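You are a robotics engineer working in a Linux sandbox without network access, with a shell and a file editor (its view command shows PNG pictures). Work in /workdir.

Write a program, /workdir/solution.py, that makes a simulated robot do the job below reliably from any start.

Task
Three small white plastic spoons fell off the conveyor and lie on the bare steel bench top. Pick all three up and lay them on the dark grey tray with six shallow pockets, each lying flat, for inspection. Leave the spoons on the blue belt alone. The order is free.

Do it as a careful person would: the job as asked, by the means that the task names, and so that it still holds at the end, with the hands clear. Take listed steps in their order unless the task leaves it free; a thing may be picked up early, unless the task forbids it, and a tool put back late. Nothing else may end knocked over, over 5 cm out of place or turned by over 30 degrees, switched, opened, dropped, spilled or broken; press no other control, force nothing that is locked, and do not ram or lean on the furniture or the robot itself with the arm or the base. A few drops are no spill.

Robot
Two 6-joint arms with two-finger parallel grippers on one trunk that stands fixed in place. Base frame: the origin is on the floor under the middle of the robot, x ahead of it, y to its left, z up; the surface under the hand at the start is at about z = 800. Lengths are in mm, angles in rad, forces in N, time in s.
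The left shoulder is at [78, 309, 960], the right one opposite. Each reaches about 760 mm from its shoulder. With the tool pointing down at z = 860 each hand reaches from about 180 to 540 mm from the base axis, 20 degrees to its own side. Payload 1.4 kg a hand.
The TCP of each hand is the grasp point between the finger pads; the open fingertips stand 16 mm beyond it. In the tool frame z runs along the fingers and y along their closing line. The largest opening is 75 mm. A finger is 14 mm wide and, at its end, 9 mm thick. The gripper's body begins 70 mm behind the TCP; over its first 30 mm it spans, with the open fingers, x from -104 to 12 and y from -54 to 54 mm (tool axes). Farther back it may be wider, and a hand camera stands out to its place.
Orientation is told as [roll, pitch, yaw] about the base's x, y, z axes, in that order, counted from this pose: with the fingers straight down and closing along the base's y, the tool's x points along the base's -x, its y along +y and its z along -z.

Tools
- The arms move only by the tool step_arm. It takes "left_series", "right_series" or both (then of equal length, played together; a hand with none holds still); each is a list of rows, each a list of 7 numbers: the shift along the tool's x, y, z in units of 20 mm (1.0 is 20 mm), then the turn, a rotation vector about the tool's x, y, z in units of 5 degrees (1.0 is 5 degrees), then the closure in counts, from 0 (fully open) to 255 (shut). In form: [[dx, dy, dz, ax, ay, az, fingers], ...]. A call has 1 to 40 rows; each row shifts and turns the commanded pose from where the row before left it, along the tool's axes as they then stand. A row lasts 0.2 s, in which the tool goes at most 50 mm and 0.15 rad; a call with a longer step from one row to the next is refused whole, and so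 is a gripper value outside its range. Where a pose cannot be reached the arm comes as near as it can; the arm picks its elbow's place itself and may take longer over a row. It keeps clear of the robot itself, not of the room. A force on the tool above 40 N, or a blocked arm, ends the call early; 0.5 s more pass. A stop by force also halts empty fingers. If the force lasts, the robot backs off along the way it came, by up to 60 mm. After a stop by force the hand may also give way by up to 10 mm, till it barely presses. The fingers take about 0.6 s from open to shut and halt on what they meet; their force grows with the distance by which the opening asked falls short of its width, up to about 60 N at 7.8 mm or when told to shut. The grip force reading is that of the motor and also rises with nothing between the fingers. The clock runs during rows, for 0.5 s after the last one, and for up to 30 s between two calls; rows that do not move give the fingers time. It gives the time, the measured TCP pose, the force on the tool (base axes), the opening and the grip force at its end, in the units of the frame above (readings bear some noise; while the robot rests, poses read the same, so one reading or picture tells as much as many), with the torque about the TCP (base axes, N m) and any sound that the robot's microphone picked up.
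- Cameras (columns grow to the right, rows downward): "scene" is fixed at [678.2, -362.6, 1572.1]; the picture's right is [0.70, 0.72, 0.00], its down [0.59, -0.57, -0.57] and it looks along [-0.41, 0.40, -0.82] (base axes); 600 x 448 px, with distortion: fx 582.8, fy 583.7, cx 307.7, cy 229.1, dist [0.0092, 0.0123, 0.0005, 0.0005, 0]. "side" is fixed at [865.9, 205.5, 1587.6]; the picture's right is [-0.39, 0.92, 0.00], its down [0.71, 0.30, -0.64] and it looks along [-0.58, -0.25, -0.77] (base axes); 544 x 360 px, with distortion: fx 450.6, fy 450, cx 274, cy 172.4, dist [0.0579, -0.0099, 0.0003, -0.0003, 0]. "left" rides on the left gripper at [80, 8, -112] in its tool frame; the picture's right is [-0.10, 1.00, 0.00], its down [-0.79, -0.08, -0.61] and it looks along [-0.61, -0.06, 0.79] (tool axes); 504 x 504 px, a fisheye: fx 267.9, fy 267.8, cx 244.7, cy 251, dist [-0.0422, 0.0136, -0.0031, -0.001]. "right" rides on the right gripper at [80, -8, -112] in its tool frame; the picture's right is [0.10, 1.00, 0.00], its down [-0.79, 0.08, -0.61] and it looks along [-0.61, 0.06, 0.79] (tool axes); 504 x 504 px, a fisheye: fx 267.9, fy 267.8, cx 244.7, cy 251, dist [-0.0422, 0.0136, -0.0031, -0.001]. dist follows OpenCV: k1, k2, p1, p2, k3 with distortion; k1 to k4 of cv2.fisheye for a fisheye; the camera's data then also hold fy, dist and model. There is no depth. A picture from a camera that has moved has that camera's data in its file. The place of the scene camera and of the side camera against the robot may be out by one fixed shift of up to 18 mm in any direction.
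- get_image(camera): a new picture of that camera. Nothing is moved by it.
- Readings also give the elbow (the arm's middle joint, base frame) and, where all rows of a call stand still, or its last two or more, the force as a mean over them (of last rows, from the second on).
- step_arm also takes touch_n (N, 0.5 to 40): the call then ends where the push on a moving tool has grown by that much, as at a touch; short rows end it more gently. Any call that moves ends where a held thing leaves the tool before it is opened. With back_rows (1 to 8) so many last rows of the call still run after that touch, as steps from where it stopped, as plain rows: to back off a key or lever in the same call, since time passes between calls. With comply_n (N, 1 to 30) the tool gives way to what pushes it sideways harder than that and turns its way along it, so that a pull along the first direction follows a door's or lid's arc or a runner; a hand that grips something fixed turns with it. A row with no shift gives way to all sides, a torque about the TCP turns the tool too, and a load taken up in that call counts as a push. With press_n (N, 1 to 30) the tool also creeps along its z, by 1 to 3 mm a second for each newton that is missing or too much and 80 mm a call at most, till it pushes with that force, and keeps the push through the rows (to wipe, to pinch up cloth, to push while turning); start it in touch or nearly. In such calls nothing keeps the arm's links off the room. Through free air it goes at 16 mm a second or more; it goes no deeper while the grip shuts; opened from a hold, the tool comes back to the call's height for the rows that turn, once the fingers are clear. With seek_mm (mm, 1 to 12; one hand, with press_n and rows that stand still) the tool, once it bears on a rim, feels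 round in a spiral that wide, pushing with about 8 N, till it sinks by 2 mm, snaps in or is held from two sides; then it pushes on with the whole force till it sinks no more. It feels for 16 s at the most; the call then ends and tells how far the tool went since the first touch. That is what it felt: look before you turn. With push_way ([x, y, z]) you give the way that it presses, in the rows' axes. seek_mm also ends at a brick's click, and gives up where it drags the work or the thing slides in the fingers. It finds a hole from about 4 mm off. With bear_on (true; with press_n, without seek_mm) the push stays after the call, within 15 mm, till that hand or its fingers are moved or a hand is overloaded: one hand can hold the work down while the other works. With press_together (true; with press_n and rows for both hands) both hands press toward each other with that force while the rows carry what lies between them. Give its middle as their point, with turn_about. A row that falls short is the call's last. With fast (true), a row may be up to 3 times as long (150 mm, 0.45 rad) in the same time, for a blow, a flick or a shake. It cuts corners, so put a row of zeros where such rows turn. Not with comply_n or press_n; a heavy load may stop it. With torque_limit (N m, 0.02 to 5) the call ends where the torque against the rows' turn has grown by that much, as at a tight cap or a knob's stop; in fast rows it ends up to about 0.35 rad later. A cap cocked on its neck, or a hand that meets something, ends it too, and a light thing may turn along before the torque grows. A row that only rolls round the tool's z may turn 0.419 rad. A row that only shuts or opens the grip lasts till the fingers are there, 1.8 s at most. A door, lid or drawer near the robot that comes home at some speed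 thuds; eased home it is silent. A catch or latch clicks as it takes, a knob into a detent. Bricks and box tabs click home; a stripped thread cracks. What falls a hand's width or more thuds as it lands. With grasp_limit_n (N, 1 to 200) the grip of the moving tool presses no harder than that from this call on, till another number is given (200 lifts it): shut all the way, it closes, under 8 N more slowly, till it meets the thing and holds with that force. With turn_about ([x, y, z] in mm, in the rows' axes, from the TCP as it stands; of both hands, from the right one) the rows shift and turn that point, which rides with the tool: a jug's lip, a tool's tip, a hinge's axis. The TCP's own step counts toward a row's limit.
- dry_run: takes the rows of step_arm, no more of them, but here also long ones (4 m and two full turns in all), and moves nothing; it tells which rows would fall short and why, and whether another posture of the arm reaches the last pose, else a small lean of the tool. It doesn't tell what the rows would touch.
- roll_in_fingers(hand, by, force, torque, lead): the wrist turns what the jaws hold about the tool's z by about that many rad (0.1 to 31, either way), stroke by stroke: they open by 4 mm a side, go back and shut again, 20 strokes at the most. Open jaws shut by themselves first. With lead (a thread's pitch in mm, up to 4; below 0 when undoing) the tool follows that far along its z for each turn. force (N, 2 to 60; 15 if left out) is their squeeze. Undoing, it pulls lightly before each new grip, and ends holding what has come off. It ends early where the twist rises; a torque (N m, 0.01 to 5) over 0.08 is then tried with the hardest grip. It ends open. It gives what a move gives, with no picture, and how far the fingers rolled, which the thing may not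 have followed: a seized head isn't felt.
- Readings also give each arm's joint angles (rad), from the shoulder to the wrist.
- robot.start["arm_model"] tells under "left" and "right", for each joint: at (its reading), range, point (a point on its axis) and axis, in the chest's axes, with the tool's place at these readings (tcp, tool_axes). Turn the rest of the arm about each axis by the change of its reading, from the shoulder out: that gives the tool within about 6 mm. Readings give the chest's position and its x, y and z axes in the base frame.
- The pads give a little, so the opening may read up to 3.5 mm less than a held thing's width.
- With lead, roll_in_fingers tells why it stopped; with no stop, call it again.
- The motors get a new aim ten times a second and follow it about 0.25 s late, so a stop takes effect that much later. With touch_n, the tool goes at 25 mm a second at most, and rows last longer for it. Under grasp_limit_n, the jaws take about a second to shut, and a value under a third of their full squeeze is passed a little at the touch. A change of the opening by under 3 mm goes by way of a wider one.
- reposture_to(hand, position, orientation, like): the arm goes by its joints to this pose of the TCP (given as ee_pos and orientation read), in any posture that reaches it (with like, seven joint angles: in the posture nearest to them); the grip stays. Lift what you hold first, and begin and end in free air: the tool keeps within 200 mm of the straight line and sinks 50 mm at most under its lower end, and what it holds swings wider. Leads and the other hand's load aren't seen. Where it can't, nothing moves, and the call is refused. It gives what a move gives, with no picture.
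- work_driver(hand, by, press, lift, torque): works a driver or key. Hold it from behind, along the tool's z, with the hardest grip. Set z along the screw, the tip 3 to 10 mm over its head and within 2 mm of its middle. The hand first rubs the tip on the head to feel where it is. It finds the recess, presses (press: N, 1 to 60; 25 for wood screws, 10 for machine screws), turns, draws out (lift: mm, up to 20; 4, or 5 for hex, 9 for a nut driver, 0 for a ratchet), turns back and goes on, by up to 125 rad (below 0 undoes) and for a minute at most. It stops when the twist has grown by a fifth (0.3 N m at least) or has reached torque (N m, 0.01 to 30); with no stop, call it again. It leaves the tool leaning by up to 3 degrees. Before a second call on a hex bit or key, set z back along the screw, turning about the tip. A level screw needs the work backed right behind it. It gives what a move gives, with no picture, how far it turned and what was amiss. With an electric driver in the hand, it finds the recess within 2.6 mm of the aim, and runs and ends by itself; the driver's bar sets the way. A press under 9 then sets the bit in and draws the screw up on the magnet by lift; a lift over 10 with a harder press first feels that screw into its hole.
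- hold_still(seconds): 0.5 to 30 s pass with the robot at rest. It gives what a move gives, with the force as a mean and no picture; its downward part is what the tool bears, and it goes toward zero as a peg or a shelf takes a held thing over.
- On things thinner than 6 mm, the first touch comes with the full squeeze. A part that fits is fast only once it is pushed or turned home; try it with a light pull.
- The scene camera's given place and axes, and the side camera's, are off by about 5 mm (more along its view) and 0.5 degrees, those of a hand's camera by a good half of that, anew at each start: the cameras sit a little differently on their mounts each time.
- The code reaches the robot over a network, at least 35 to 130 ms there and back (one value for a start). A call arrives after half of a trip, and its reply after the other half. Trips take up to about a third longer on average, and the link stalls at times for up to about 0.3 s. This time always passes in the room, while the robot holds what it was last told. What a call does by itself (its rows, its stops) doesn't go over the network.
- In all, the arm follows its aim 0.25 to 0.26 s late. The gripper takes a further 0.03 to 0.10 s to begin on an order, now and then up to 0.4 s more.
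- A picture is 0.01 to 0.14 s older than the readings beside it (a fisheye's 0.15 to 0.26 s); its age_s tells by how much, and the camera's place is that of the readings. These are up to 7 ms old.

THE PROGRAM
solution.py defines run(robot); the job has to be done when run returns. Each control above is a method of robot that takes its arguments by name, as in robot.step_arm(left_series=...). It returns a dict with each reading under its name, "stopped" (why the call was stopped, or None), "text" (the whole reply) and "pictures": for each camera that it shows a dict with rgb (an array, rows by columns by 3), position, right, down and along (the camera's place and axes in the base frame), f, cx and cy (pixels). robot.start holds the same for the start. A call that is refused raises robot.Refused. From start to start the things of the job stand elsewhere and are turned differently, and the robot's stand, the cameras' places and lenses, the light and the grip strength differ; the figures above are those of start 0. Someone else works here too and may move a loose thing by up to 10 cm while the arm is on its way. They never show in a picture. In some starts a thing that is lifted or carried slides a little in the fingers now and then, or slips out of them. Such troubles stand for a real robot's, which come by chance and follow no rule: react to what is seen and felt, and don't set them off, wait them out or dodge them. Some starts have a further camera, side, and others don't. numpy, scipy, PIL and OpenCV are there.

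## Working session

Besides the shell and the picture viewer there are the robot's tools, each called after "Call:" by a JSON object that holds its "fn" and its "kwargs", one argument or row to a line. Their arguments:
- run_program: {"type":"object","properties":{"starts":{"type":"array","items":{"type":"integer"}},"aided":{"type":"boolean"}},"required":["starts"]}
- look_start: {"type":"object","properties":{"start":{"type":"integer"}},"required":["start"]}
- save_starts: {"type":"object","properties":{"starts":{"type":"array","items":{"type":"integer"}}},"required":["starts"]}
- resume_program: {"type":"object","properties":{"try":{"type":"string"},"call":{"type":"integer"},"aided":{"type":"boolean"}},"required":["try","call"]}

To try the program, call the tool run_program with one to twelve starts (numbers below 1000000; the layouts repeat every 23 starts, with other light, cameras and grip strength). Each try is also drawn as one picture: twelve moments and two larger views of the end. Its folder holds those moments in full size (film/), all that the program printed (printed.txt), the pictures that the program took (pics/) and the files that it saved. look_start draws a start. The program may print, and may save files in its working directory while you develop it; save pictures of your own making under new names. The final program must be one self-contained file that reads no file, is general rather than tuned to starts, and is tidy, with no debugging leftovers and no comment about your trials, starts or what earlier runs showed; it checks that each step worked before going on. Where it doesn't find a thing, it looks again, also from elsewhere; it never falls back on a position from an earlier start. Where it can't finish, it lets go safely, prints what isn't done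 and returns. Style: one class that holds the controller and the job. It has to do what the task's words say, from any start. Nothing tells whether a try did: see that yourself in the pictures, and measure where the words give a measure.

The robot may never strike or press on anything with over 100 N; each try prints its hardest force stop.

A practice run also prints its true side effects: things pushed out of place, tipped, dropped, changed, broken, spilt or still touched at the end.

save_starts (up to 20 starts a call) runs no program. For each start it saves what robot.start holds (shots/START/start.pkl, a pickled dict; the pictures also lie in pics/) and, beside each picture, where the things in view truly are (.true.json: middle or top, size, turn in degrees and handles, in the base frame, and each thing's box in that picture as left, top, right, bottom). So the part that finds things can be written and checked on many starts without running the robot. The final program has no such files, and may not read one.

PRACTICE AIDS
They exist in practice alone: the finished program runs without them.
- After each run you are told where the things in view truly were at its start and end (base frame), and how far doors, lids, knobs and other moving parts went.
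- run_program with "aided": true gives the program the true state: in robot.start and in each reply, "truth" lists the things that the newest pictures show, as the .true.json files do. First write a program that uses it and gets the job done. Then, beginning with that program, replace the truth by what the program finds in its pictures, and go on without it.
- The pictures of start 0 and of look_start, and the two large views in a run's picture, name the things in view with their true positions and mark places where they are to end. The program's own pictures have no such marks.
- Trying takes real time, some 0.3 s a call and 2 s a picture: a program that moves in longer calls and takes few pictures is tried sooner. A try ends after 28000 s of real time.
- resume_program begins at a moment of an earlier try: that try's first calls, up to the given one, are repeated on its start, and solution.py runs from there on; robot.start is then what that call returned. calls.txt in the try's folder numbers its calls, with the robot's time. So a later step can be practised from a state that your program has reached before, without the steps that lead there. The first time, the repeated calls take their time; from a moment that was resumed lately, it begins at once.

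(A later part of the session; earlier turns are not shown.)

```bash
cd /workdir; cat src/a_head.py src/b_tray.py
```

```text
"""Pick the three fallen spoons off the bench and lay each in a pocket of the sample tray.

Lengths are in mm and angles in rad.  A pose is a 4 x 4 matrix.
"""
import itertools
import math
from types import SimpleNamespace

import cv2
import numpy as np
from scipy.ndimage import map_coordinates, maximum_filter, uniform_filter1d
from scipy.spatial.transform import Rotation

HANDS = ("left", "right")
SIDE = {"left": 1.0, "right": -1.0}
OTHER = {"left": "right", "right": "left"}
SPOONS = 3

BENCH_Z = 800.0
SEARCH_AREA = ((150.0, 690.0), (-460.0, 460.0))   # x and y range of the bench within reach
MIDDLE = (370.0, 440.0)    # x range that is well clear of both the bench's edge and the conveyor

PLATE_EDGES = (860.0, 927.0)     # heights of the plate across the conveyor's end
PLATE_SLOT = 370.0               # width of the dark slot under it
# Blocks that go back from a front: its x, the y of its middle, half its width and its top.
CONVEYOR_BLOCKS = np.array([(0, 0, 200, 927), (-42, 0, 68, 841)], float)     # the plate, and the handle before it
UNSEEN_CONVEYOR = np.array([(550, 0, 1000, 930)], float)                     # all the room that it could take up
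EDGE_TO_PLATE = 339.0      # the bench's near edge lies this far before the plate
CUP_RADIUS, CUP_TOP = 42.0, 856.0
CLEARANCE = 25.0           # kept from the conveyor and the cups wherever there is a choice
LEAST_CLEARANCE = 1.0

TRAY_SIZE = (152.2, 124.3)
TRAY_HEIGHT = 11.0
TRAY_Z = BENCH_Z + TRAY_HEIGHT
POCKET_SIZE = (64.5, 31.6)
POCKETS = np.array([(36.2 * i, 38.85 * j) for i in (-1, 1) for j in (-1, 0, 1)])
TRAY_OUTLINE = np.array([(i * TRAY_SIZE[0] / 2, j * TRAY_SIZE[1] / 2, 0) for i in (-1, 1) for j in (-1, 0, 1)])
TRAY_SPREAD = np.array([30, 30, 15, 0.08, 0.08, 0.2])     # how far the tray may lie from a guess

BOWL = (21.0, 13.0)        # half length and half width of a spoon's bowl
STUB = 10.0                # how far the handle's stub stands out from the bowl
SPOON_OUTLINE = np.array([(21, 0, 0)] + [(x, side * y, 0) for x, y in ((0, 13), (15, 9), (-15, 9), (-31, 4))
                                         for side in (-1, 1)], float)
SPOON_PARTS = np.array([(0, 0, 0), (-26, 0, 0)], float)     # the middle of the bowl and of the stub
RIM_HEIGHT = 5.5           # height of the bowl's rim over what the spoon lies on

TIP = 16.0                 # the fingertips stand this far beyond the TCP
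# A finger as the hand camera sees it, y counted from its pad: straight edges (from, to, outward) and hulls.
FINGER_EDGES = (
    ((-9.2, 0, 10), (-33, 1, -16), (0, -1, 0)), ((6.2, 3.4, 11), (6.2, 6.6, -7), (0, 1, 0)),
    ((6.4, 8.2, -14), (6.5, 18.1, -38), (0, 1, 0)), ((5.9, 1.7, 15.5), (5.9, 2.7, 15.5), (1, 0, 0)),
)
FINGER_HULLS = (
    ((8, -1, 17), (8, 4, 17), (-5, -1, 15), (10, 10, -17), (-22, -1, -20), (10, -1, -17)),
    ((10, 10, -17), (0, 32, -45), (10, 27, -68), (10, -1, -68), (-60, -1, -55), (-22, -1, -20)),
)
# The outermost points of a finger, and of the gripper's body with its camera.
FINGER_POINTS = np.array([(-9, 4, 16), (-33, 4, -16), (-48, 4, -38), (-60, 4, -55),
                          (8, 4, 16), (6, 9, -16), (6, 19, -38)], float)
BODY_POINTS = np.array([(x, 54, z) for x in (-104, -75, -46, -17, 12) for z in (-70, -100)] + [(100, 25, -112)], float)
TOOL_DOWN = np.diag([-1.0, 1.0, -1.0])
STILL = [0.0] * 6          # a row that does not move
FINGER_HALF_WIDTH = 7.0
FULL_OPENING = 75.0
OPENING = 40.0             # leaves room round a spoon, and keeps the fingers off its neighbours
STEER_OPENING = 18.0       # sets one fingertip on each half of a spoon
SLIDE_OPENING = 8.0        # sets both on its bowl
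GRIP_FORCE = 12.0
GUARD_FORCE = 24.0         # ends a descent; the joints' friction alone can read nearly as much
SLIDE_FORCE = 2.0
PINCH_FORCE = 10.0         # keeps the fingertips down on the bench while they shut
BUMP_TORQUE = 0.8          # N m; more than the fingertips can cause, so the gripper's body has met something

# How far each joint's aim must lead it before it moves; the shoulder (second) sticks the most.
FRICTION = np.array([0.003, 0.011, 0.006, 0.003, 0.004, 0.004])
SWING, SHOULDER, ELBOW, WRIST_ROLL = 0, 1, 2, 5
EASY_ELBOW = (1.0, 2.5)    # outside these angles an arm moves less well,
STRAIGHT_ELBOW = 0.65      # and under this it is about a centimetre from full stretch
POSE_WEIGHTS = np.array([1, 1, 1, 25, 25, 40])     # what a mm and a rad of pose error count
# How far the joints' true angles and the arm's true place may lie from the readings.
ARM_ERRORS = np.array([0.015, 0.02, 0.02, 0.05, 0.04, 0.05, 5, 5, 5])

# Heights of the fingertips over the surface that they work on.
TRAVEL_HEIGHT = 80.0
LOOK_HEIGHT = 55.0
CARRY_HEIGHT = 35.0
AIM_HEIGHT = 15.0
RELEASE_HEIGHT = 6.0
RELEASE_TOLERANCE = np.array([2.5, 1.3, 1.6, 0.07])     # along the pocket, across it, in height and in yaw
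SEATED_TURN = 0.33         # turned by more against its pocket, a spoon rides on the ribs
TRAY_MARGIN = 5.0          # a bowl whose middle is nearer than this to the tray's edge lies on the tray,
BY_TRAY = 26.0             # and nearer than this it may touch it

PARK = (250.0, 330.0, 990.0)
SURVEY_POINTS = ((320, 260), (480, 220), (480, 50), (320, 60))    # y counts toward the hand's own side
SURVEY_TURNS = (0.0, 0.7, -0.7, 1.3)
LEANS = np.radians([0, 7, 14, 20, 25, 30])
# Ways to grip: where along the spoon, the fingers' turn against it, the width that they then hold, and what that
# way costs in a plan.
BOWL_GRIPS = ((0, 0, 26, 0), (0, 0.35, 26, 2), (0, -0.35, 26, 2))
STUB_GRIPS = ((-23, 0, 12.5, 0),)
# Ways to stand on a spoon and slide it: the hand's lean, its turn against the spoon, and where along the spoon.
SLIDE_STANCES = list(itertools.product(np.radians((0, 14, 25, 31, 36)), np.radians(range(0, 360, 15)), (0, -12)))
STEER_STANCES = list(itertools.product(np.radians((0, 7, 14)), np.radians((90, -90)), (-STUB / 2,)))
LEAN_COST = 3.0            # for each rad
STUB_LEAN_COST = 16.0      # leaning fingers hardly hold a stub
RELAY_COST = 3.5
SPOON_SCORE = 0.30         # the least score at which a find may be a spoon
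CLOSE_SCORE = 0.35         # the least that a spoon scores from straight above
SURE_SCORE = 0.42          # clutter stays under this
ROUNDS = 30
NUDGES = 6
NUDGE_LENGTH = 22.0        # a spoon that is slid on or beside the tray can drag it along,
MOST_DRAG = 44.0           # which may add up to this at the most


# ---------------------------------------------------------------- geometry

def pose(rotation=np.eye(3), position=(0, 0, 0)):
    matrix = np.eye(4)
    matrix[:3, :3], matrix[:3, 3] = rotation, position
    return matrix


def turn(vector):
    return cv2.Rodrigues(np.asarray(vector, float))[0]


def turn_vector(rotation):
    return Rotation.from_matrix(rotation).as_rotvec()


def nudge(x):
    """The pose of a small motion: three shifts, then a rotation vector."""
    return pose(turn(x[3:6]), x[:3])


def flat_pose(x, y, z, yaw):
    return pose(turn((0, 0, yaw)), (x, y, z))


def apply(matrix, points):
    return np.asarray(points, float) @ matrix[:3, :3].T + matrix[:3, 3]


def inverse(matrix):
    return pose(matrix[:3, :3].T, -matrix[:3, :3].T @ matrix[:3, 3])


def heading(matrix):
    """Yaw of a pose, taken from its y axis, which stays level when a tool leans."""
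    return math.atan2(-matrix[0, 1], matrix[1, 1])


def wrap(angle, period=2 * math.pi):
    return (angle + period / 2) % period - period / 2


def difference(a, b):
    """The shift and the rotation vector, in base axes, that take pose b to pose a."""
    return np.r_[a[:3, 3] - b[:3, 3], turn_vector(a[:3, :3] @ b[:3, :3].T)]


def raised(matrix, height):
    return pose(position=(0, 0, height)) @ matrix


def gap(a, b):
    """Level distance between two poses."""
    return float(np.linalg.norm(a[:2, 3] - b[:2, 3]))


def within(area, place):
    return all(low < at < high for (low, high), at in zip(area, place[:2, 3]))


def off_middle(place):
    return max(MIDDLE[0] - place[0, 3], place[0, 3] - MIDDLE[1], 0)


def nearer_hand(place):
    return "left" if place[1, 3] > 0 else "right"


def arm_chain(start, hand):
    """The moving joints of an arm, in the base frame."""
    model = start["arm_model"][hand]
    chest = pose(np.array(start["chest axes"]).T, start["chest position"])
    axes = np.array(model["axis"], float) @ chest[:3, :3].T
    used = np.linalg.norm(axes, axis=1) > 0.5
    return SimpleNamespace(
        used=used, at=np.array(model["at"])[used], limits=np.array(model["range"])[used],
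        points=apply(chest, model["point"])[used],
        axes=axes[used] / np.linalg.norm(axes[used], axis=1, keepdims=True),
        tool=chest @ pose(np.array(model["tool_axes"]).T, model["tcp"]))


def forward(chain, joints):
    """Tool pose and Jacobian at these joint angles."""
    link, points, axes = np.eye(4), [], []
    for point, axis, angle in zip(chain.points, chain.axes, joints - chain.at):
        points.append(apply(link, point))
        axes.append(link[:3, :3] @ axis)
        rotation = turn(axis * angle)
        link = link @ pose(rotation, point - rotation @ point)
    tool = link @ chain.tool
    return tool, np.hstack([np.cross(axes, tool[:3, 3] - np.array(points)), axes]).T


def solve_arm(chain, tool):
    """Joint angles, elbow up, that bring the tool as near to a pose as they can, and the miss that is left."""
    def bearing(point):
        return math.atan2(point[1] - chain.points[0, 1], point[0] - chain.points[0, 0])

    swing = (bearing(tool[:3, 3]) - bearing(chain.points[3])) * chain.axes[0, 2]
    roll = wrap(heading(tool) - bearing(tool[:3, 3])) * chain.axes[WRIST_ROLL, 2]
    joints = np.array([chain.at[0] + swing, 0.7, 2.0, 0.7, math.pi / 2, np.clip(roll, -2, 2)])
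    weights = np.array([1, 1, 1, 200, 200, 200])
    for _ in range(25):
        reached, slope = forward(chain, joints)
        miss, slope = difference(tool, reached) * weights, slope * weights[:, None]
        if np.linalg.norm(miss) < 0.1:
            break
        change = np.linalg.solve(slope.T @ slope + 30 * np.eye(6), slope.T @ miss)
        joints = np.clip(joints + change * min(1, 0.4 / abs(change).max()), *chain.limits.T)
    return joints, float(np.linalg.norm(miss))


def path_between(first, last, pace):
    """Tool poses, at most pace mm apart, on the straight way from one to another."""
    yaws = heading(first), heading(last)
    start, end = (turn((0, 0, -yaw)) @ matrix[:3, :3] for yaw, matrix in zip(yaws, (first, last)))
    tilt, shift = turn_vector(start.T @ end), last[:3, 3] - first[:3, 3]
    count = math.ceil(max(np.linalg.norm(shift) / pace, (abs(yaws[1] - yaws[0]) + np.linalg.norm(tilt)) / 0.13, 1))
    return [pose(turn((0, 0, np.interp(s, (0, 1), yaws))) @ start @ turn(s * tilt), first[:3, 3] + s * shift)
            for s in np.linspace(0, 1, count + 1)]


def rows_along(path):
    """The rows, without the closure, that follow a path."""
    steps = [inverse(before) @ after for before, after in zip(path, path[1:])]
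    return [np.r_[step[:3, 3] / 20, np.degrees(turn_vector(step[:3, :3])) / 5].tolist() for step in steps]


def tool_over(place, lean, height=0.0):
    """The tool whose pads straddle a bowl at this place, leaning along it, its tips height over the support."""
    lowest = TIP * math.cos(lean) + FINGER_HALF_WIDTH * math.sin(lean)
    back = (lowest - RIM_HEIGHT) * math.tan(lean) - 4 * math.sin(lean)
    return place @ pose(turn((0, -lean, 0)) @ TOOL_DOWN, (-back, 0, lowest - RIM_HEIGHT + height))


def tool_for(grip, height):
    return tool_over(grip.spoon.pose @ grip.offset, grip.lean, height)


def footprint(place, opening):
    """The corners of the fingertips of a hand that stands at a place."""
    return [place @ pose(position=(x, side * (opening / 2 + y), 0))
            for x, y, side in itertools.product((-8, 8), (0, 9), (-1, 1))]


def clearance(blocks, points):
    """How far the nearest of some points lies outside the blocks; below zero if inside."""
    x, y, z = np.reshape(points, (-1, 3, 1)).transpose(1, 0, 2)
    front, middle, half_width, top = blocks.T
    return np.max([front - x, abs(y - middle) - half_width, z - top], axis=0).min(initial=math.inf)


def hand_clearance(blocks, tool):
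    half = np.vstack([FINGER_POINTS + (0, OPENING / 2, 0), BODY_POINTS])
    return clearance(blocks, apply(tool, [half * (1, share, 1) for share in (-1, -0.5, 0, 0.5, 1)]))


# ---------------------------------------------------------------- cameras

def make_view(picture):
    axes = np.array([picture["right"], picture["down"], picture["along"]], float).T
    grey = cv2.cvtColor(np.ascontiguousarray(picture["rgb"]), cv2.COLOR_RGB2GRAY).astype(np.float32)
    view = SimpleNamespace(
        rgb=picture["rgb"], grey=grey, pose=pose(Rotation.from_matrix(axes).as_matrix(), picture["position"]),
        focal=np.array([picture["f"], picture.get("fy", picture["f"])], float),
        centre=np.array([picture["cx"], picture["cy"]], float),
        dist=np.array(picture.get("dist", np.zeros(5)), float),
        fisheye=picture.get("model") == "fisheye",
        clear=np.zeros(grey.shape, np.uint8))
    view.clear[3:-3, 3:-3] = 1
    if view.fisheye:
        rows, columns = np.indices(grey.shape)
        view.clear[np.hypot(columns - view.centre[0], rows - view.centre[1]) > view.focal[0]] = 0
    return view


def pixels(view, points, frame=None):
    """Where points appear; frame takes them to the camera's axes (default: base points)."""
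    x, y, z = np.moveaxis(apply(inverse(view.pose) if frame is None else frame, points), -1, 0)
    k = view.dist
    if view.fisheye:
        radius = np.hypot(x, y) + 1e-9
        angle = np.arctan2(radius, z)
        a2 = np.minimum(angle, 1.3) ** 2
        scale = angle * (1 + a2 * (k[0] + a2 * (k[1] + a2 * (k[2] + a2 * k[3])))) / radius
        u, v = x * scale, y * scale
    else:
        x, y = x / np.maximum(z, 1.0), y / np.maximum(z, 1.0)
        r2 = np.minimum(x * x + y * y, 1.0)
        scale = 1 + r2 * (k[0] + r2 * (k[1] + r2 * k[4]))
        u = x * scale + 2 * k[2] * x * y + k[3] * (r2 + 2 * x * x)
        v = y * scale + 2 * k[3] * x * y + k[2] * (r2 + 2 * y * y)
    return np.stack([u, v], -1) * view.focal + view.centre


def sample(image, uv, order=1):
    return map_coordinates(image, [uv[..., 1], uv[..., 0]], order=order)


def in_sight(view, points):
    return bool(sample(view.clear, pixels(view, points), 0).all())


def hide_gripper(view, tool_in_camera, opening):
    """Mark the part of a hand camera's picture that its own gripper covers."""
    hidden = np.zeros_like(view.clear)
    for side in (-1, 1):
        for hull in FINGER_HULLS:
            corners = (np.array(hull, float) + (0, opening / 2, 0)) * (1, side, 1)
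            outline = cv2.convexHull(np.round(pixels(view, corners, tool_in_camera)).astype(np.int32))
            cv2.fillConvexPoly(hidden, outline, 1)
    hidden[int(pixels(view, (10, 0, -58), tool_in_camera)[1]):] = 1
    view.clear[cv2.dilate(hidden, np.ones((9, 9), np.uint8)) > 0] = 0


def top_view(view, area, plane, step):
    """The picture laid flat on a plane: brightness, validity, and the x and y of its cells."""
    xs, ys = (np.arange(low, high, step) for low, high in area)
    x, y = np.meshgrid(xs, ys)
    uv = pixels(view, apply(plane, np.stack([x, y, np.zeros_like(x)], -1))).astype(np.float32)
    grey = cv2.remap(view.grey, uv, None, cv2.INTER_CUBIC, borderMode=cv2.BORDER_REPLICATE)
    clear = cv2.remap(view.clear, uv, None, cv2.INTER_NEAREST)
    return np.maximum(grey, 0), clear.astype(np.float32), xs, ys


def stencil_grid(radius, step, yaw):
    """Coordinates along and across yaw for the cells of a square stencil."""
    ticks = np.arange(-round(radius / step), round(radius / step) + 1) * step
    x, y = np.meshgrid(ticks, ticks)
    return x * math.cos(yaw) + y * math.sin(yaw), y * math.cos(yaw) - x * math.sin(yaw)


def correlate(image, stencil):
    return cv2.filter2D(image, -1, stencil.astype(np.float32), borderType=cv2.BORDER_CONSTANT)


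def peaks(scores, yaws, xs, ys, z, spacing, least, most):
    """The poses at the best local maxima of a stack of score maps, one for each yaw."""
    best = scores.max(0)
    cells = np.argwhere((best == maximum_filter(best, int(spacing / (xs[1] - xs[0])))) & (best > least))
    cells = sorted(map(tuple, cells), key=lambda cell: -best[cell])[:most]
    return [flat_pose(xs[j], ys[i], z, yaws[scores[:, i, j].argmax()]) for i, j in cells]


def edge_marks(start, end, outward, spacing):
    """Marks along a straight edge of a model; each is a point, the edge's direction and its outward normal."""
    length = math.dist(start, end)
    points = np.linspace(start, end, int(length / spacing) + 1)
    return np.array([(point, np.subtract(end, start) / length, outward) for point in points])


def find_edges(view, image, frame, marks, signs, reach):
    """Search across edge marks for the steepest rise (sign 1) or fall (-1) along their normals."""
    points, tangents, normals = marks.transpose(1, 0, 2)
    uv = pixels(view, points, frame)
    along = pixels(view, points + tangents, frame) - uv
    along /= np.linalg.norm(along, axis=1, keepdims=True) + 1e-9
    across = along[:, ::-1] * (1, -1)
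    across *= np.sign(np.sum((pixels(view, points + normals, frame) - uv) * across, 1, keepdims=True))
    offsets = np.arange(-reach - 1, reach + 1.01, 0.5)
    line = uv[:, None] + offsets[:, None] * across[:, None]
    profile = np.mean([sample(image, line + shift * along[:, None]) for shift in (-1, 0, 1)], 0)
    slope = (profile[:, 4:] - profile[:, :-4]) * np.reshape(signs, (-1, 1))
    index = np.clip(slope.argmax(1), 1, slope.shape[1] - 2)
    before, peak, after = (slope[np.arange(len(index)), index + i] for i in (-1, 0, 1))
    fine = 0.25 * (before - after) / np.minimum(before - 2 * peak + after, -1e-6)
    offset = offsets[2:-2][index] + np.clip(fine, -0.5, 0.5)
    return SimpleNamespace(
        points=points, uv=uv + offset[:, None] * across, across=across, profile=profile,
        strength=np.where((peak >= before) & (peak >= after), peak, 0.0),
        seen=sample(view.clear, line, 0).all(1))


def fit_edges(view, frame, edges, use, prior_frame, spread, tolerance):
    """Move a model, tied to prior_frame by spread, onto found edges; gives its frame and the misses."""
    def misses(x):
        uv = pixels(view, edges.points[use], prior_frame @ nudge(x * spread))
        return np.sum((uv - edges.uv[use]) * edges.across[use], 1)

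    moved = inverse(prior_frame) @ frame
    x = np.r_[moved[:3, 3], turn_vector(moved[:3, :3])] / spread
    for _ in range(5):
        miss = misses(x)
        slope = np.stack([(misses(x + 1e-3 * e) - miss) / 1e-3 for e in np.eye(6)], 1)
        weighted = slope.T / (1 + (miss / tolerance) ** 2) / tolerance ** 2 / 4
        x = x - np.linalg.solve(weighted @ slope + np.eye(6), weighted @ miss + x)
    return prior_frame @ nudge(x * spread), misses(x)


def fit_fingers(view, tool_in_camera, opening):
    """The tool's pose in the camera's axes, fitted to the fingers' outline; None if that is unclear."""
    marks = np.vstack([edge_marks(*edge, 3) for edge in FINGER_EDGES])
    marks[:, 0, 1] += opening / 2
    marks, frame = np.vstack([marks, marks * (1, -1, 1)]), tool_in_camera
    spread = np.array([4, 4, 4, 0.004, 0.004, 0.004])
    for reach in (12, 6, 3, 2):
        edges = find_edges(view, view.grey / view.grey.mean(), frame, marks, 1, reach)
        frame, misses = fit_edges(view, frame, edges, edges.strength > 0.12, tool_in_camera, spread, reach / 5)
    return frame if np.sum(abs(misses) < 0.6) > 0.7 * len(marks) else None


# ---------------------------------------------------------------- what stands in the way

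def find_conveyor(views):
    """The conveyor's blocks, from its pale end plate with the belt above and the slot below; None if unclear."""
    step, total, count = 4.0, 0.0, 1
    xs, ys = np.arange(460, 760, step), np.arange(-520, 520, step)
    for view in views:
        red = np.log(view.rgb[..., 0] + 15.0)
        for z, inward in zip(PLATE_EDGES, (5, -5)):
            uv = pixels(view, np.stack(np.meshgrid(xs, ys, (z + inward, z - inward)), -1))
            seen = sample(view.clear, uv, 0).all(-1)
            total, count = total + seen * np.clip(sample(red, uv) @ (1, -1), -0.3, 0.3), count + seen
    scores = uniform_filter1d(total / count, round(PLATE_SLOT / step), axis=0)
    i, j = np.unravel_index(scores.argmax(), scores.shape)
    return CONVEYOR_BLOCKS + (xs[j], ys[i], 0, 0) if scores[i, j] > 0.16 else None


def find_cups(views):
    """A block round each brightly coloured cup, whose mouth looks coloured from every side."""
    step, votes = 5.0, 0
    xs, ys = np.arange(360, 680, step), np.arange(-540, 540, step)
    for view in views:
        uv = pixels(view, np.stack(np.meshgrid(xs, ys, CUP_TOP), -1)[:, :, 0])
        coloured = sample(np.ptp(np.log(view.rgb + 15.0), axis=2), uv) > 0.5
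        votes = votes + sample(view.clear, uv, 0) * np.where(coloured, 1, -1)
    _, _, patches, middles = cv2.connectedComponentsWithStats((votes > 1).astype(np.uint8))
    middles = middles[1:][patches[1:, cv2.CC_STAT_AREA] > 80] * step + (xs[0], ys[0])
    return np.reshape([(x - CUP_RADIUS, y, CUP_RADIUS, CUP_TOP) for x, y in middles], (-1, 4))


# ---------------------------------------------------------------- the tray

def rectangle_marks(centre, size):
    """Edge marks on the sides of a level rectangle, clear of its corners."""
    marks = []
    for axis, side in itertools.product((0, 1), (-1, 1)):
        outward, half_side = np.eye(3)[axis] * side, np.eye(3)[1 - axis] * (size[1 - axis] / 2 - 4)
        middle = np.r_[centre, 0] + outward * size[axis] / 2
        marks.append(edge_marks(middle - half_side, middle + half_side, outward, 5))
    return np.vstack(marks)


def tray_candidates(view, area):
    """Dark grey patches of the tray's size in brighter surroundings."""
    step, half = 4.0, np.array(TRAY_SIZE) / 2
    grey, clear, xs, ys = top_view(view, area, flat_pose(0, 0, TRAY_Z - 3, 0), step)
    if clear.sum() < 200:
        return []
    share = grey / (np.percentile(grey[clear > 0], 75) + 1)
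    bright = np.interp(share, (0.6, 0.75), (0, 1)).astype(np.float32) * clear
    dark = np.interp(share, (0.1, 0.22, 0.6, 0.75), (0, 1, 1, 0)).astype(np.float32) * clear
    yaws, scores = np.arange(0, math.pi, math.pi / 36), []
    for yaw in yaws:
        u, v = stencil_grid(124, step, yaw)
        outside = np.maximum(abs(u) - half[0], abs(v) - half[1])
        score = 1.0
        for image, stencil in ((dark, outside < 0), (bright, (outside > 0) & (outside < 20))):
            score = score * correlate(image, stencil) / np.maximum(correlate(clear, stencil), 0.6 * stencil.sum())
        scores.append(score)
    return peaks(np.array(scores), yaws, xs, ys, TRAY_Z, 70, 0.25, 5)


def fit_outline(view, prior, dark, bright):
    """A rough pose of the tray in the camera's axes, from its dark outline alone."""
    image = np.clip((view.grey - dark) / (bright - dark), 0.3, 0.65)
    frame, scale = prior, view.focal[0] / np.linalg.norm(prior[:3, 3])
    for reach in (16, 10, 6, 4):
        marks = rectangle_marks((0, 0), TRAY_SIZE)
        facing = np.sum((inverse(frame)[:3, 3] - marks[:, 0]) * marks[:, 2], 1) > 0
        marks[facing, 0, 2] = -TRAY_HEIGHT
        edges = find_edges(view, image, frame, marks, 1, max(3, round(reach * scale)))
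        use = edges.seen & (edges.strength > 0.1)
        frame, _ = fit_edges(view, frame, edges, use, prior, TRAY_SPREAD, max(0.7, reach * scale / 5))
    return frame


def fit_ribs(view, frame, prior, dark, bright):
    """Refine a rough pose on the edges of the tray's top; quality is the share of those in view that fit."""
    rim = rectangle_marks((0, 0), TRAY_SIZE)
    marks = np.vstack([rim] + [rectangle_marks(centre, POCKET_SIZE) for centre in POCKETS])
    on_rim = np.arange(len(marks)) < len(rim)
    level, pale = np.log(view.grey + 15), math.log(0.6 * dark + 0.4 * bright + 15)
    scale = view.focal[0] / np.linalg.norm(frame[:3, 3])
    for reach in (3.5, 2.5, 1.5, 1.2):
        eye = inverse(frame)[:3, 3] - marks[:, 0]
        facing = np.sum(eye * marks[:, 2], 1) / eye[:, 2] * on_rim    # a wall that shows is darker than the top
        edges = find_edges(view, level, frame, marks, np.where(facing > 0, -1, 1), max(2, round(reach * scale)))
        seen = edges.seen & ((facing <= 0) | (facing > 0.4)) & (on_rim | (edges.profile.max(1) < pale))
        use = seen & (edges.strength > 0.05)
        frame, misses = fit_edges(view, frame, edges, use, prior, TRAY_SPREAD, max(0.4, reach * scale / 4))
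    fitting = int(np.sum(abs(misses) < 0.9))
    return SimpleNamespace(frame=frame, edges=fitting, quality=fitting / max(seen.sum(), 1), dark=dark, bright=bright)


def fit_tray(view, guess):
    """The tray's pose in the camera's axes, found from a guess; None if it does not fit."""
    prior = inverse(view.pose) @ guess
    rim, _, outward = rectangle_marks((0, 0), TRAY_SIZE).transpose(1, 0, 2)
    shades = []
    for points, rank in ((np.vstack([rim * size for size in (0.3, 0.5, 0.7, 0.9)]), 45), (rim + 18 * outward, 60)):
        uv = pixels(view, points, prior)
        values = sample(view.grey, uv)[sample(view.clear, uv, 0) > 0]
        if len(values) < 25:
            return None
        shades.append(np.percentile(values, rank))
    if shades[1] < 1.2 * shades[0]:
        return None
    fits = [fit_ribs(view, frame, prior, *shades) for frame in (prior, fit_outline(view, prior, *shades))]
    fit = max(fits, key=lambda fit: fit.edges * fit.quality)
    return fit if fit.edges >= 60 and fit.quality >= 0.7 else None


def find_tray(view, area):
    for guess in tray_candidates(view, area):
        for variant in ((0, 0, 0, 0), (0, 0, 0, math.pi / 2), (0, 16, 0, math.pi / 2), (0, -16, 0, math.pi / 2)):
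            fit = fit_tray(view, guess @ flat_pose(*variant))
            if fit:
                return fit
    return None
```

```bash
cd /workdir; cat src/c_spoon.py
```

```text
# ---------------------------------------------------------------- spoons
# A spoon's pose has its origin over the middle of the bowl, level with its top, and its x axis away from the stub.
# A flipped spoon lies on its rim and shows the keel that runs along its underside.

def spoon_pattern(flipped):
    """Points of a spoon that look brighter (weight > 0) or darker than what is round them.

    The weights have a column for each of eight stretches of the rim, and a last one for the ribbed stub or the keel.
    """
    angle = np.linspace(0.45 - math.pi, math.pi - 0.45, 56)
    rim = np.c_[BOWL[0] * np.cos(angle), BOWL[1] * np.sin(angle) * (0.99 - 0.04 * np.cos(angle)), 0 * angle]
    outward = rim / (BOWL[0] ** 2, BOWL[1] ** 2, 1)
    outward /= np.linalg.norm(outward, axis=1, keepdims=True)
    if flipped:
        rim += 0.5 * outward - (0, 0, 5)
        lines = [((x0, side * (y0 + off)), (x1, side * (y1 + off)), weight)
                 for x0, y0, x1, y1 in ((-29.5, 3.5, -18, 4.4), (-15, 4.4, -5, 3.8), (-3, 3.7, 7, 3.1))
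                 for off, weight in ((-0.9, 1.1), (0.9, -1.1)) for side in (-1, 1)]
        lines += [((x, -2.4), (x, 2.4), weight) for x, weight in ((-31.7, -1), (-29.9, 1))]
    else:
        lines = [((-21, 5.8 * side), (-29, 4.3 * side), 1) for side in (-1, 1)]
        lines += [((x, -2.8), (x, 2.8), weight)
                  for x, weight in ((-20.0, 1), (-22.1, -2.5), (-24.3, 1.5), (-26.6, -2.5), (-29.3, 1.5))]
    stretches, last = np.repeat(np.eye(9)[:8], 7, axis=0), np.tile(np.eye(9)[8], (5, 1))
    parts = [(rim - 0.8 * outward, stretches), (rim + 1.3 * outward, -stretches)]
    parts += [(np.linspace((*start, 0), (*end, 0), 5), weight * last) for start, end, weight in lines]
    points, weights = (np.vstack(column) for column in zip(*parts))
    return points, weights / abs(weights).sum()


def fine_detail(grey, step, faint=0.015):
    """Thin bright and dark marks of a flat view, scaled to -1 .. 1 once their contrast is more than faint."""
    level = np.log(grey + 15)
    band = cv2.GaussianBlur(level, (0, 0), 0.3 / step) - cv2.GaussianBlur(level, (0, 0), 1.3 / step)
    return band / (abs(band) + faint)


def match_spoon(view, guess, flipped, reach=2.0, swing=0.25):
    """The spoon that fits best near a guessed pose and in its plane."""
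    step, half = 0.4, reach + 42
    detail = fine_detail(top_view(view, [(-half, half)] * 2, guess, step)[0], step, 0.004 if flipped else 0.015)
    points, weights = spoon_pattern(flipped)
    eye = (inverse(guess) @ view.pose)[:3, 3]
    parallax = points[:, 2:] * eye[:2] / eye[2]
    best = np.zeros(3)
    for span, count in (((reach, reach, swing), 2 * round(reach) + 1), ((0.8, 0.8, 0.06), 7), ((0.2, 0.2, 0.02), 5)):
        xs, ys, yaws = (middle + np.linspace(-size, size, count) for middle, size in zip(best, span))
        shifts = np.stack(np.meshgrid(xs, ys), -1).reshape(-1, 1, 2)
        places = np.array([apply(flat_pose(half, half, 0, yaw), points)[:, :2] - parallax + shifts for yaw in yaws])
        parts = sample(detail, places / step) @ weights
        rim = parts[..., :-1]      # where the steel glares, it is brighter than the bowl
        scores = np.maximum(rim, -0.7 * rim).sum(-1) + parts[..., -1]
        if flipped:                # both sides have a rim, so the keel has to show
            scores = np.minimum(scores, 2.8 * parts[..., -1])
        k, i = np.unravel_index(scores.argmax(), scores.shape)
        best = np.r_[shifts[i, 0], yaws[k]]
    return SimpleNamespace(score=float(scores.max()), pose=guess @ flat_pose(*best[:2], 0, best[2]), flipped=flipped)


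def is_white(view, place):
    """Whether a bowl has no colour but the cast that the steel has in this picture."""
    steel = np.median(view.rgb[(view.clear > 0) & (view.grey > np.median(view.grey))], axis=0)
    bowl = cv2.getRectSubPix(np.ascontiguousarray(view.rgb), (5, 5), pixels(view, place[:3, 3]).tolist())
    share = (bowl.mean((0, 1)) + 1) / (steel + 1)
    return share.max() < 1.25 * share.min()


def top_stencil(flipped, radius, step, yaw):
    """The part of a spoon's pattern that is level with its top, drawn at this yaw."""
    points, weights = spoon_pattern(flipped)
    points, weights = points[points[:, 2] == 0], weights[points[:, 2] == 0].sum(1)
    middle = round(radius / step)
    cells = np.round(apply(flat_pose(0, 0, 0, yaw), points) / step).astype(int) + middle
    stencil = np.zeros((2 * middle + 1,) * 2)
    np.add.at(stencil, (cells[:, 1], cells[:, 0]), weights / abs(weights).sum())
    return stencil


def find_spoons(view, area, z, spacing=40, expected=()):
    """Pale things with a spoon's pattern whose top lies at height z, best first."""
    step, radius = 0.9, 33
    area = [(low - radius, high + radius) for low, high in area]
    grey, clear, xs, ys = top_view(view, area, flat_pose(0, 0, z, 0), step)
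    detail = fine_detail(grey, step) * clear
    steel = np.percentile(view.grey[view.clear > 0], 70)
    pale = np.clip(5 * grey / steel - 2.3, 0, 1) * clear
    flaws = cv2.blur(1 - pale + 0.5 * abs(detail), (round(15 / step),) * 2)
    yaws = np.arange(-math.pi, math.pi, math.pi / 27)
    found = [match_spoon(view, raised(spoon.pose, z - spoon.pose[2, 3]), spoon.flipped, 5) for spoon in expected]
    for flipped in (False, True):
        scores = np.array([correlate(detail, top_stencil(flipped, radius, step, yaw)) for yaw in yaws])
        reverse = flat_pose(-23 if flipped else 0, 0, 0, math.pi)    # a rim or a keel looks alike from both ends
        for place in peaks(scores - (0.6 if flipped else 0.4) * flaws, yaws, xs, ys, z, spacing, 0.1, 7):
            found += [match_spoon(view, end, flipped, 3 if flipped else 2) for end in (place, place @ reverse)]
    for spoon in found:
        flaw = sample(flaws, (spoon.pose[None, :2, 3] - (xs[0], ys[0])) / step)[0]
        shades = sample(view.grey, pixels(view, apply(spoon.pose, [(x, 0, 0) for x in range(-30, 10)]))) + 1
        spoon.score -= 0.5 * max(flaw - 0.2, 0) + max(0.7 - shades[:7].max() / np.median(shades[15:]), 0)
    spoons = []
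    for spoon in sorted(found, key=lambda spoon: -spoon.score):
        apart = all((np.linalg.norm(apply(spoon.pose - better.pose, SPOON_PARTS), axis=1) > 12).all()
                    for better in spoons)
        if apart and spoon.score > SPOON_SCORE and is_white(view, spoon.pose):
            spoons.append(spoon)
    return spoons
```

```bash
cd /workdir; sed -n 1,345p src/d_job.py
```

```text
# ---------------------------------------------------------------- the job

class SpoonJob:
    """Finds the tray and the spoons with the hand cameras, and moves the spoons one at a time."""

    def __init__(self, robot):
        self.robot, self.reading = robot, robot.start
        self.arms = {hand: SimpleNamespace(
            chain=arm_chain(robot.start, hand),
            errors=np.zeros(9),       # six joint offsets and a shift, learnt from views of the tray
            mount=np.eye(4),          # the camera's true place on the hand against its given one,
            shifts=[],                # and the single measurements of it
            direction=np.zeros(6),    # the way each joint moved last
            opening=OPENING, span=2 * BOWL[1], parked=False) for hand in HANDS}
        self.sightings = []           # views in which the tray was measured
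        self.conveyor = UNSEEN_CONVEYOR
        self.cups = np.zeros((0, 4))
        self.tray = None              # pose of the middle of the tray's top
        self.loose = []               # spoons on the bench
        self.laid = []                # spoons on the tray
        self.checked = False          # whether that list tells how the tray stands now
        self.bumps = 0
        self.nudges = 0
        self.drag = 0.0               # how far the nudges have moved the tray

    # ------------------------------------------------------------ where the hands are

    def joints(self, hand):
        return np.array(self.reading[f"{hand}_joint angles"])[self.arms[hand].chain.used]

    def read_pose(self, hand):
        rotation = Rotation.from_euler("xyz", self.reading[f"{hand}_orientation"]).as_matrix()
        return pose(rotation @ TOOL_DOWN, self.reading[f"{hand}_ee_pos"])

    def correction(self, hand, joints):
        """Takes a pose as it is read at these joint angles to where it truly is."""
        chain, errors = self.arms[hand].chain, self.arms[hand].errors
        return pose(position=errors[6:]) @ forward(chain, joints + errors[:6])[0] @ inverse(forward(chain, joints)[0])

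    def tool(self, hand):
        return self.correction(hand, self.joints(hand)) @ self.read_pose(hand)

    def joints_for(self, hand, tool):
        """The joint readings at which the tool truly has this pose, and whether it is in easy reach."""
        arm = self.arms[hand]
        joints, miss = solve_arm(arm.chain, pose(position=-arm.errors[6:]) @ tool)
        joints = joints - arm.errors[:6]
        spare = np.minimum(joints - arm.chain.limits[:, 0], arm.chain.limits[:, 1] - joints)
        return joints, miss < 1 and spare.min() > 0.1 and spare[ELBOW] > 0.18 and joints[ELBOW] > STRAIGHT_ELBOW

    def width(self, hand):
        return self.reading[f"{hand}_grip_width"]

    def holding(self, hand):
        arm = self.arms[hand]
        return arm.opening == 0 and -5 < self.width(hand) - arm.span < 3

    def bumped(self, hand):
        """Whether the last move ran into something with more than the fingertips."""
        hard_stop = any(word in (self.reading["stopped"] or "") for word in ("its limit", "blocked"))
        return hard_stop or np.linalg.norm(self.reading[f"{hand}_ft_torque"]) > BUMP_TORQUE

    # ------------------------------------------------------------ moving

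    def play(self, hand, rows, **limits):
        """Play rows with the fingers as they were last told; True unless the call was stopped."""
        closure = round(255 * (1 - self.arms[hand].opening / FULL_OPENING))
        for first in range(0, len(rows), 40):
            series = [row + [closure] for row in rows[first:first + 40]]
            self.reading = self.robot.step_arm(**{f"{hand}_series": series}, **limits)
            self.bumps += self.bumped(hand)
            if self.reading["stopped"] or self.bumped(hand):
                return False
        return True

    def set_fingers(self, hand, opening):
        self.arms[hand].opening = opening
        for _ in range(4):
            before = self.width(hand)
            self.play(hand, [STILL] * 3, grasp_limit_n=GRIP_FORCE)
            if abs(self.width(hand) - opening) < 1.5 or abs(self.width(hand) - before) < 0.5:
                break

    def pinch(self, hand):
        """Shut the fingers while they bear on the bench, so that they cannot ride up over sloping sides."""
        self.play(hand, [STILL] * 6, press_n=PINCH_FORCE)
        self.arms[hand].opening = 0
        self.play(hand, [STILL] * 14, press_n=PINCH_FORCE, grasp_limit_n=GRIP_FORCE)

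    def drive(self, hand, change, pace=30.0, **limits):
        """Change the joint angles along a straight path of the tool, allowing for the joints' friction."""
        arm, joints = self.arms[hand], self.joints(hand)
        direction = np.where(abs(change) > 0.0015, np.sign(change), arm.direction)
        first = forward(arm.chain, joints + FRICTION * arm.direction)[0]
        last = forward(arm.chain, joints + change + FRICTION * direction)[0]
        done = self.play(hand, rows_along(path_between(first, last, pace)), **limits)
        arm.direction, arm.parked = direction * done, False
        return done

    def go(self, hand, tool, pace=30.0, **limits):
        """Move straight to a pose; False if something holds the hand up or it loses its load."""
        for _ in range(6):
            before = self.tool(hand)
            done = self.drive(hand, self.joints_for(hand, tool)[0] - self.joints(hand), pace, **limits)
            if self.bumped(hand):
                return False
            if np.linalg.norm(difference(tool, self.tool(hand))[:3]) < 8:
                return True
            if not done and (not limits or np.linalg.norm(difference(before, self.tool(hand))[:3]) < 2):
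                return False     # a guarded move that still gets on was only stopped by friction
        return False

    def trim(self, hand, error):
        """Take out a small pose error without the shoulder, which sticks too much for that."""
        slope = forward(self.arms[hand].chain, self.joints(hand))[1] * POSE_WEIGHTS[:, None]
        slope[:, SHOULDER] = 0
        change = np.linalg.solve(slope.T @ slope + 20 * np.eye(6), slope.T @ (error * POSE_WEIGHTS))
        return self.drive(hand, change, pace=6.0)

    def settle(self, hand, tool, tolerance):
        """Come down gently to a pose near the work and stand within tolerance of it."""
        if np.linalg.norm(difference(tool, self.tool(hand))[:3]) > 10:
            if not self.go(hand, raised(tool, 6), pace=5.0, touch_n=GUARD_FORCE):
                return False
        for _ in range(6):
            error = difference(tool, self.tool(hand))
            if np.linalg.norm(error[:3] * (1, 1, 0.7)) < tolerance and abs(error[5]) < 0.03:
                break
            if not self.trim(hand, error):
                return False
        return True

    def rise(self, hand, z):
        """Lift the TCP to z, if it is lower.  An arm that this would stretch draws back as well."""
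        tool = self.tool(hand)
        height = z - tool[2, 3]
        if height > 6:
            stretched = self.joints_for(hand, raised(tool, height))[0][ELBOW] < STRAIGHT_ELBOW + 0.1
            self.go(hand, pose(position=(-0.5 * height * stretched, 0, height)) @ tool, pace=15.0)

    def route(self, hand, tool):
        """The stops on the way to a pose, drawn back as far as it takes to get round the conveyor."""
        ends = self.tool(hand), tool
        least = min(CLEARANCE, *(hand_clearance(self.conveyor, end) for end in ends)) - 3
        for limit in np.arange(max(end[0, 3] for end in ends), MIDDLE[1] - 30, -30):
            stops = [pose(position=(min(limit - end[0, 3], 0), 0, 0)) @ end for end in ends]
            if all(hand_clearance(self.conveyor, place) > least for place in path_between(*stops, 15)):
                return [stop for stop, end in zip(stops, ends) if gap(stop, end) > 1] + [tool]
        return [tool]

    def travel(self, hand, tool, height=LOOK_HEIGHT):
        """Go to a pose with the fingertips at least height over the bench, the other hand out of the way."""
        loaded = self.holding(hand)
        self.park(OTHER[hand])
        self.rise(hand, BENCH_Z + TIP + height)
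        return all(self.holding(hand) == loaded and self.go(hand, stop) for stop in self.route(hand, tool))

    def park(self, hand):
        if not self.arms[hand].parked:
            self.rise(hand, BENCH_Z + TIP + TRAVEL_HEIGHT)
            self.go(hand, pose(TOOL_DOWN, np.array(PARK) * (1, SIDE[hand], 1)), pace=40.0)
            self.arms[hand].parked = True

    def touch_down(self, hand, tool):
        """Lower the fingers in short steps till they rest on something; gives how far over the pose that is."""
        heights = []
        for _ in range(20):
            error = difference(tool, self.tool(hand))
            heights.append(-error[2])
            if heights[-1] < -9 or (len(heights) > 2 and heights[-3] - heights[-1] < 0.7):
                break
            error[2] = -max(1.5, min(4.0, heights[-1] - 2))
            self.trim(hand, error)
        self.trim(hand, np.array([0, 0, 0.5, 0, 0, 0]))
        return heights[-1]

    # ------------------------------------------------------------ looking

    def look(self, hand):
        """A picture from a hand at rest.  The first ones also tell where the camera sits against the fingers."""
        for _ in range(6):
            before = self.read_pose(hand)
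            self.reading = self.robot.hold_still(seconds=0.5)
            if np.linalg.norm(difference(before, self.read_pose(hand)) * POSE_WEIGHTS) < 0.6:
                break
        arm, view = self.arms[hand], make_view(self.robot.get_image(camera=hand)["pictures"][hand])
        view.hand, view.joints, view.given = hand, self.joints(hand), view.pose
        tool = inverse(view.given) @ self.read_pose(hand)
        if len(arm.shifts) < 7 and arm.opening == OPENING:
            fitted = fit_fingers(view, tool, self.width(hand))
            if fitted is not None:
                arm.shifts.append((tool - fitted)[:3, 3])
                arm.mount = pose(position=np.median(arm.shifts, 0))
        hide_gripper(view, inverse(arm.mount) @ tool, self.width(hand))
        return self.located(view)

    def located(self, view):
        view.pose = self.correction(view.hand, view.joints) @ view.given @ self.arms[view.hand].mount
        return view

    def measure_tray(self, view, search=True):
        """Fit the tray where it was, or else wherever it is in the view, and learn from it."""
        fit = self.tray is not None and fit_tray(view, self.tray)
        if not fit and search:
            fit = find_tray(view, SEARCH_AREA)
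        if not fit:
            return False
        view.tray = fit
        if fit.quality > 0.8 and fit.edges > 100:
            self.sightings.append(view)
            self.calibrate()
        seen = self.located(view).pose @ fit.frame
        yaw = heading(seen)
        if self.tray is not None:
            yaw = heading(self.tray) + wrap(yaw - heading(self.tray), math.pi)
        self.tray = flat_pose(*seen[:3, 3], yaw)
        return True

    def calibrate(self):
        """Find the arms' errors from the tray being level, of known height, and mostly where it was before."""
        spread = np.tile(ARM_ERRORS, 2)
        for outlier in (30, 15, 8, 4, 3, 3):
            errors = np.concatenate([self.arms[hand].errors for hand in HANDS])
            terms, earlier = [], []
            for view in self.sightings:
                arm, column = self.arms[view.hand], 9 * HANDS.index(view.hand)
                tool, jacobian = forward(arm.chain, view.joints + arm.errors[:6])
                tray = self.located(view).pose @ view.tray.frame
                slope = np.zeros((6, 18))
                slope[:, column:column + 6] = jacobian
                slope[:3, column:column + 6] += np.cross(jacobian[3:].T, tray[:3, 3] - tool[:3, 3]).T
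                slope[:3, column + 6:column + 9] = np.eye(3)
                state = np.r_[tray[:3, 3] - (0, 0, TRAY_Z), -tray[1, 2], tray[0, 2], heading(tray)]
                far = max(np.linalg.norm(view.tray.frame[:3, 3]) / 220, 1)
                noise = np.array([1.5, 1.5, far, 0.006, 0.006, 0.01]) * far
                terms.append((state[2:5] / noise[2:5], slope[2:5] / noise[2:5, None]))
                for other_state, other_slope, other_noise in earlier[-3:]:
                    change, both = state - other_state, 1.5 * np.hypot(noise, other_noise)
                    change[5] = wrap(change[5], math.pi)
                    terms.append(((change / both)[[0, 1, 5]], ((slope - other_slope) / both[:, None])[[0, 1, 5]]))
                earlier.append((state, slope, noise))
            normal, gradient = np.diag(spread ** -2), errors / spread ** 2
            for miss, slope in terms:
                weight = 1 / (1 + miss @ miss / outlier ** 2) ** 2
                normal, gradient = normal + weight * slope.T @ slope, gradient + weight * slope.T @ miss
            for hand, values in zip(HANDS, np.split(errors - np.linalg.solve(normal, gradient), 2)):
                self.arms[hand].errors = values

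    def view_of(self, hand, point, distance, swing=0.0):
        """A picture that shows a point from this distance, clear of the fingers; None if out of reach."""
        base = self.arms[hand].chain.points[0]
        yaw = math.atan2(point[1] - base[1], point[0] - base[0]) + swing * SIDE[hand]
        sight = np.array([80.0, 0, -112]) + distance * np.array([-0.17, 0, 0.985])
        for lean in np.radians([0, 10, 20, 30, 40]):
            rotation = turn((0, 0, yaw)) @ turn((0, -lean, 0)) @ TOOL_DOWN
            tool = pose(rotation, (point[0], point[1], BENCH_Z) - rotation @ sight)
            if self.joints_for(hand, tool)[1] and hand_clearance(self.conveyor, tool) > CLEARANCE:
                self.travel(hand, tool, TRAVEL_HEIGHT)
                return self.look(hand)
        return None

    def note_spoons(self, view, centre, radius):
        """Bring the list of loose spoons up to date round a point."""
        area = [(max(low, at - radius), min(high, at + radius)) for (low, high), at in zip(SEARCH_AREA, centre)]
        expected = [spoon for spoon in self.loose
                    if within(area, spoon.pose) and np.linalg.norm(spoon.pose[:3, 3] - view.pose[:3, 3]) < 240]
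        for spoon in expected:
            if in_sight(view, apply(spoon.pose, SPOON_OUTLINE)):
                spoon.score = 0.0
        for found in find_spoons(view, area, BENCH_Z + RIM_HEIGHT, expected=expected):
            spoon = next((spoon for spoon in self.loose if gap(spoon.pose, found.pose) < 24), None)
            if spoon is None:
                self.loose.append(SimpleNamespace(tries=0, **vars(found)))
            elif found.score > spoon.score - 0.05:
                spoon.pose, spoon.flipped, spoon.score = found.pose, found.flipped, max(found.score, spoon.score)
        self.loose = [spoon for spoon in self.loose if spoon.score > 0 and self.on_bench(spoon.pose)]

    def forget(self, spoon):
        self.loose = [other for other in self.loose if other is not spoon]

    def look_round(self, hand, point, distance=280):
        """Search the bench round a point, with this hand or else with the other."""
        view = self.view_of(hand, point, distance) or self.view_of(OTHER[hand], point, distance)
        if view:
            self.note_spoons(view, point, 0.6 * distance)

    def off_tray(self, place):
        """How far a place lies outside the tray's edge."""
        if self.tray is None:
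            return math.inf
        return (abs((inverse(self.tray) @ place)[:2, 3]) - np.array(TRAY_SIZE) / 2).max()

    def on_tray(self, place):
        return self.off_tray(place) < TRAY_MARGIN

    def on_bench(self, place):
        return within(SEARCH_AREA, place) and clearance(self.conveyor[:1], place[:3, 3]) > 0 and not self.on_tray(place)

    def survey(self, swing):
        """Look over the bench and what stands on it with both hands."""
        views, points = [], []
        for hand in HANDS:
            for x, y in SURVEY_POINTS:
                view = self.view_of(hand, (x, y * SIDE[hand]), 270, swing)
                if view:
                    self.measure_tray(view)
                    views.append(view)
                    points.append((x, y * SIDE[hand]))
            for turned in (swing + 0.8, swing - 0.5):
                view = self.tray is not None and self.view_of(hand, self.tray[:2, 3], 230, turned)
                if view:
                    self.measure_tray(view)
        if views:
            conveyor = find_conveyor([self.located(view) for view in views])
            self.conveyor, self.cups = self.conveyor if conveyor is None else conveyor, find_cups(views)
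        for view, point in zip(views, points):
            self.note_spoons(view, point, 190)

    def inspect_tray(self, hand):
        """See what lies on the tray: over which pockets, and whether flat in one.  False without a full view."""
        for looker, swing in ((hand, 0.0), (hand, 0.0), (hand, 0.6), (OTHER[hand], 0.0)):
            view = self.tray is not None and self.view_of(looker, self.tray[:2, 3], 240, swing)
            if view and self.measure_tray(view) and in_sight(view, apply(self.tray, 0.85 * TRAY_OUTLINE)):
                break
        else:
            return False
        self.loose, self.laid = [spoon for spoon in self.loose if self.on_bench(spoon.pose)], []
        area = [(at - 100, at + 100) for at in self.tray[:2, 3]]
        for spoon in find_spoons(view, area, self.tray[2, 3] - 0.5, spacing=16):
            shade = np.median(sample(view.grey, pixels(view, apply(spoon.pose, SPOON_OUTLINE[:3] / 2))))
            pale = shade > (view.tray.dark + view.tray.bright) / 2
            if pale and spoon.score > CLOSE_SCORE and self.on_tray(spoon.pose):
                outline = apply(inverse(self.tray) @ spoon.pose, SPOON_OUTLINE)
                beyond = (abs(outline[:, None, :2] - POCKETS) - np.array(POCKET_SIZE) / 2).max(2)
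                straight = abs(wrap(heading(spoon.pose) - heading(self.tray), math.pi)) < SEATED_TURN
                spoon.pockets, spoon.seated = np.flatnonzero(beyond.min(0) < 0), straight and beyond.max(0).min() < 1.2
                self.laid.append(spoon)
        sure = [spoon for spoon in self.laid if spoon.seated or spoon.score > SURE_SCORE]
        if len(sure) + sum(spoon.score > SURE_SCORE for spoon in self.loose) >= SPOONS:
            self.laid = sure     # a faint find counts only while a spoon is missing
        return True

    # ------------------------------------------------------------ planning
```

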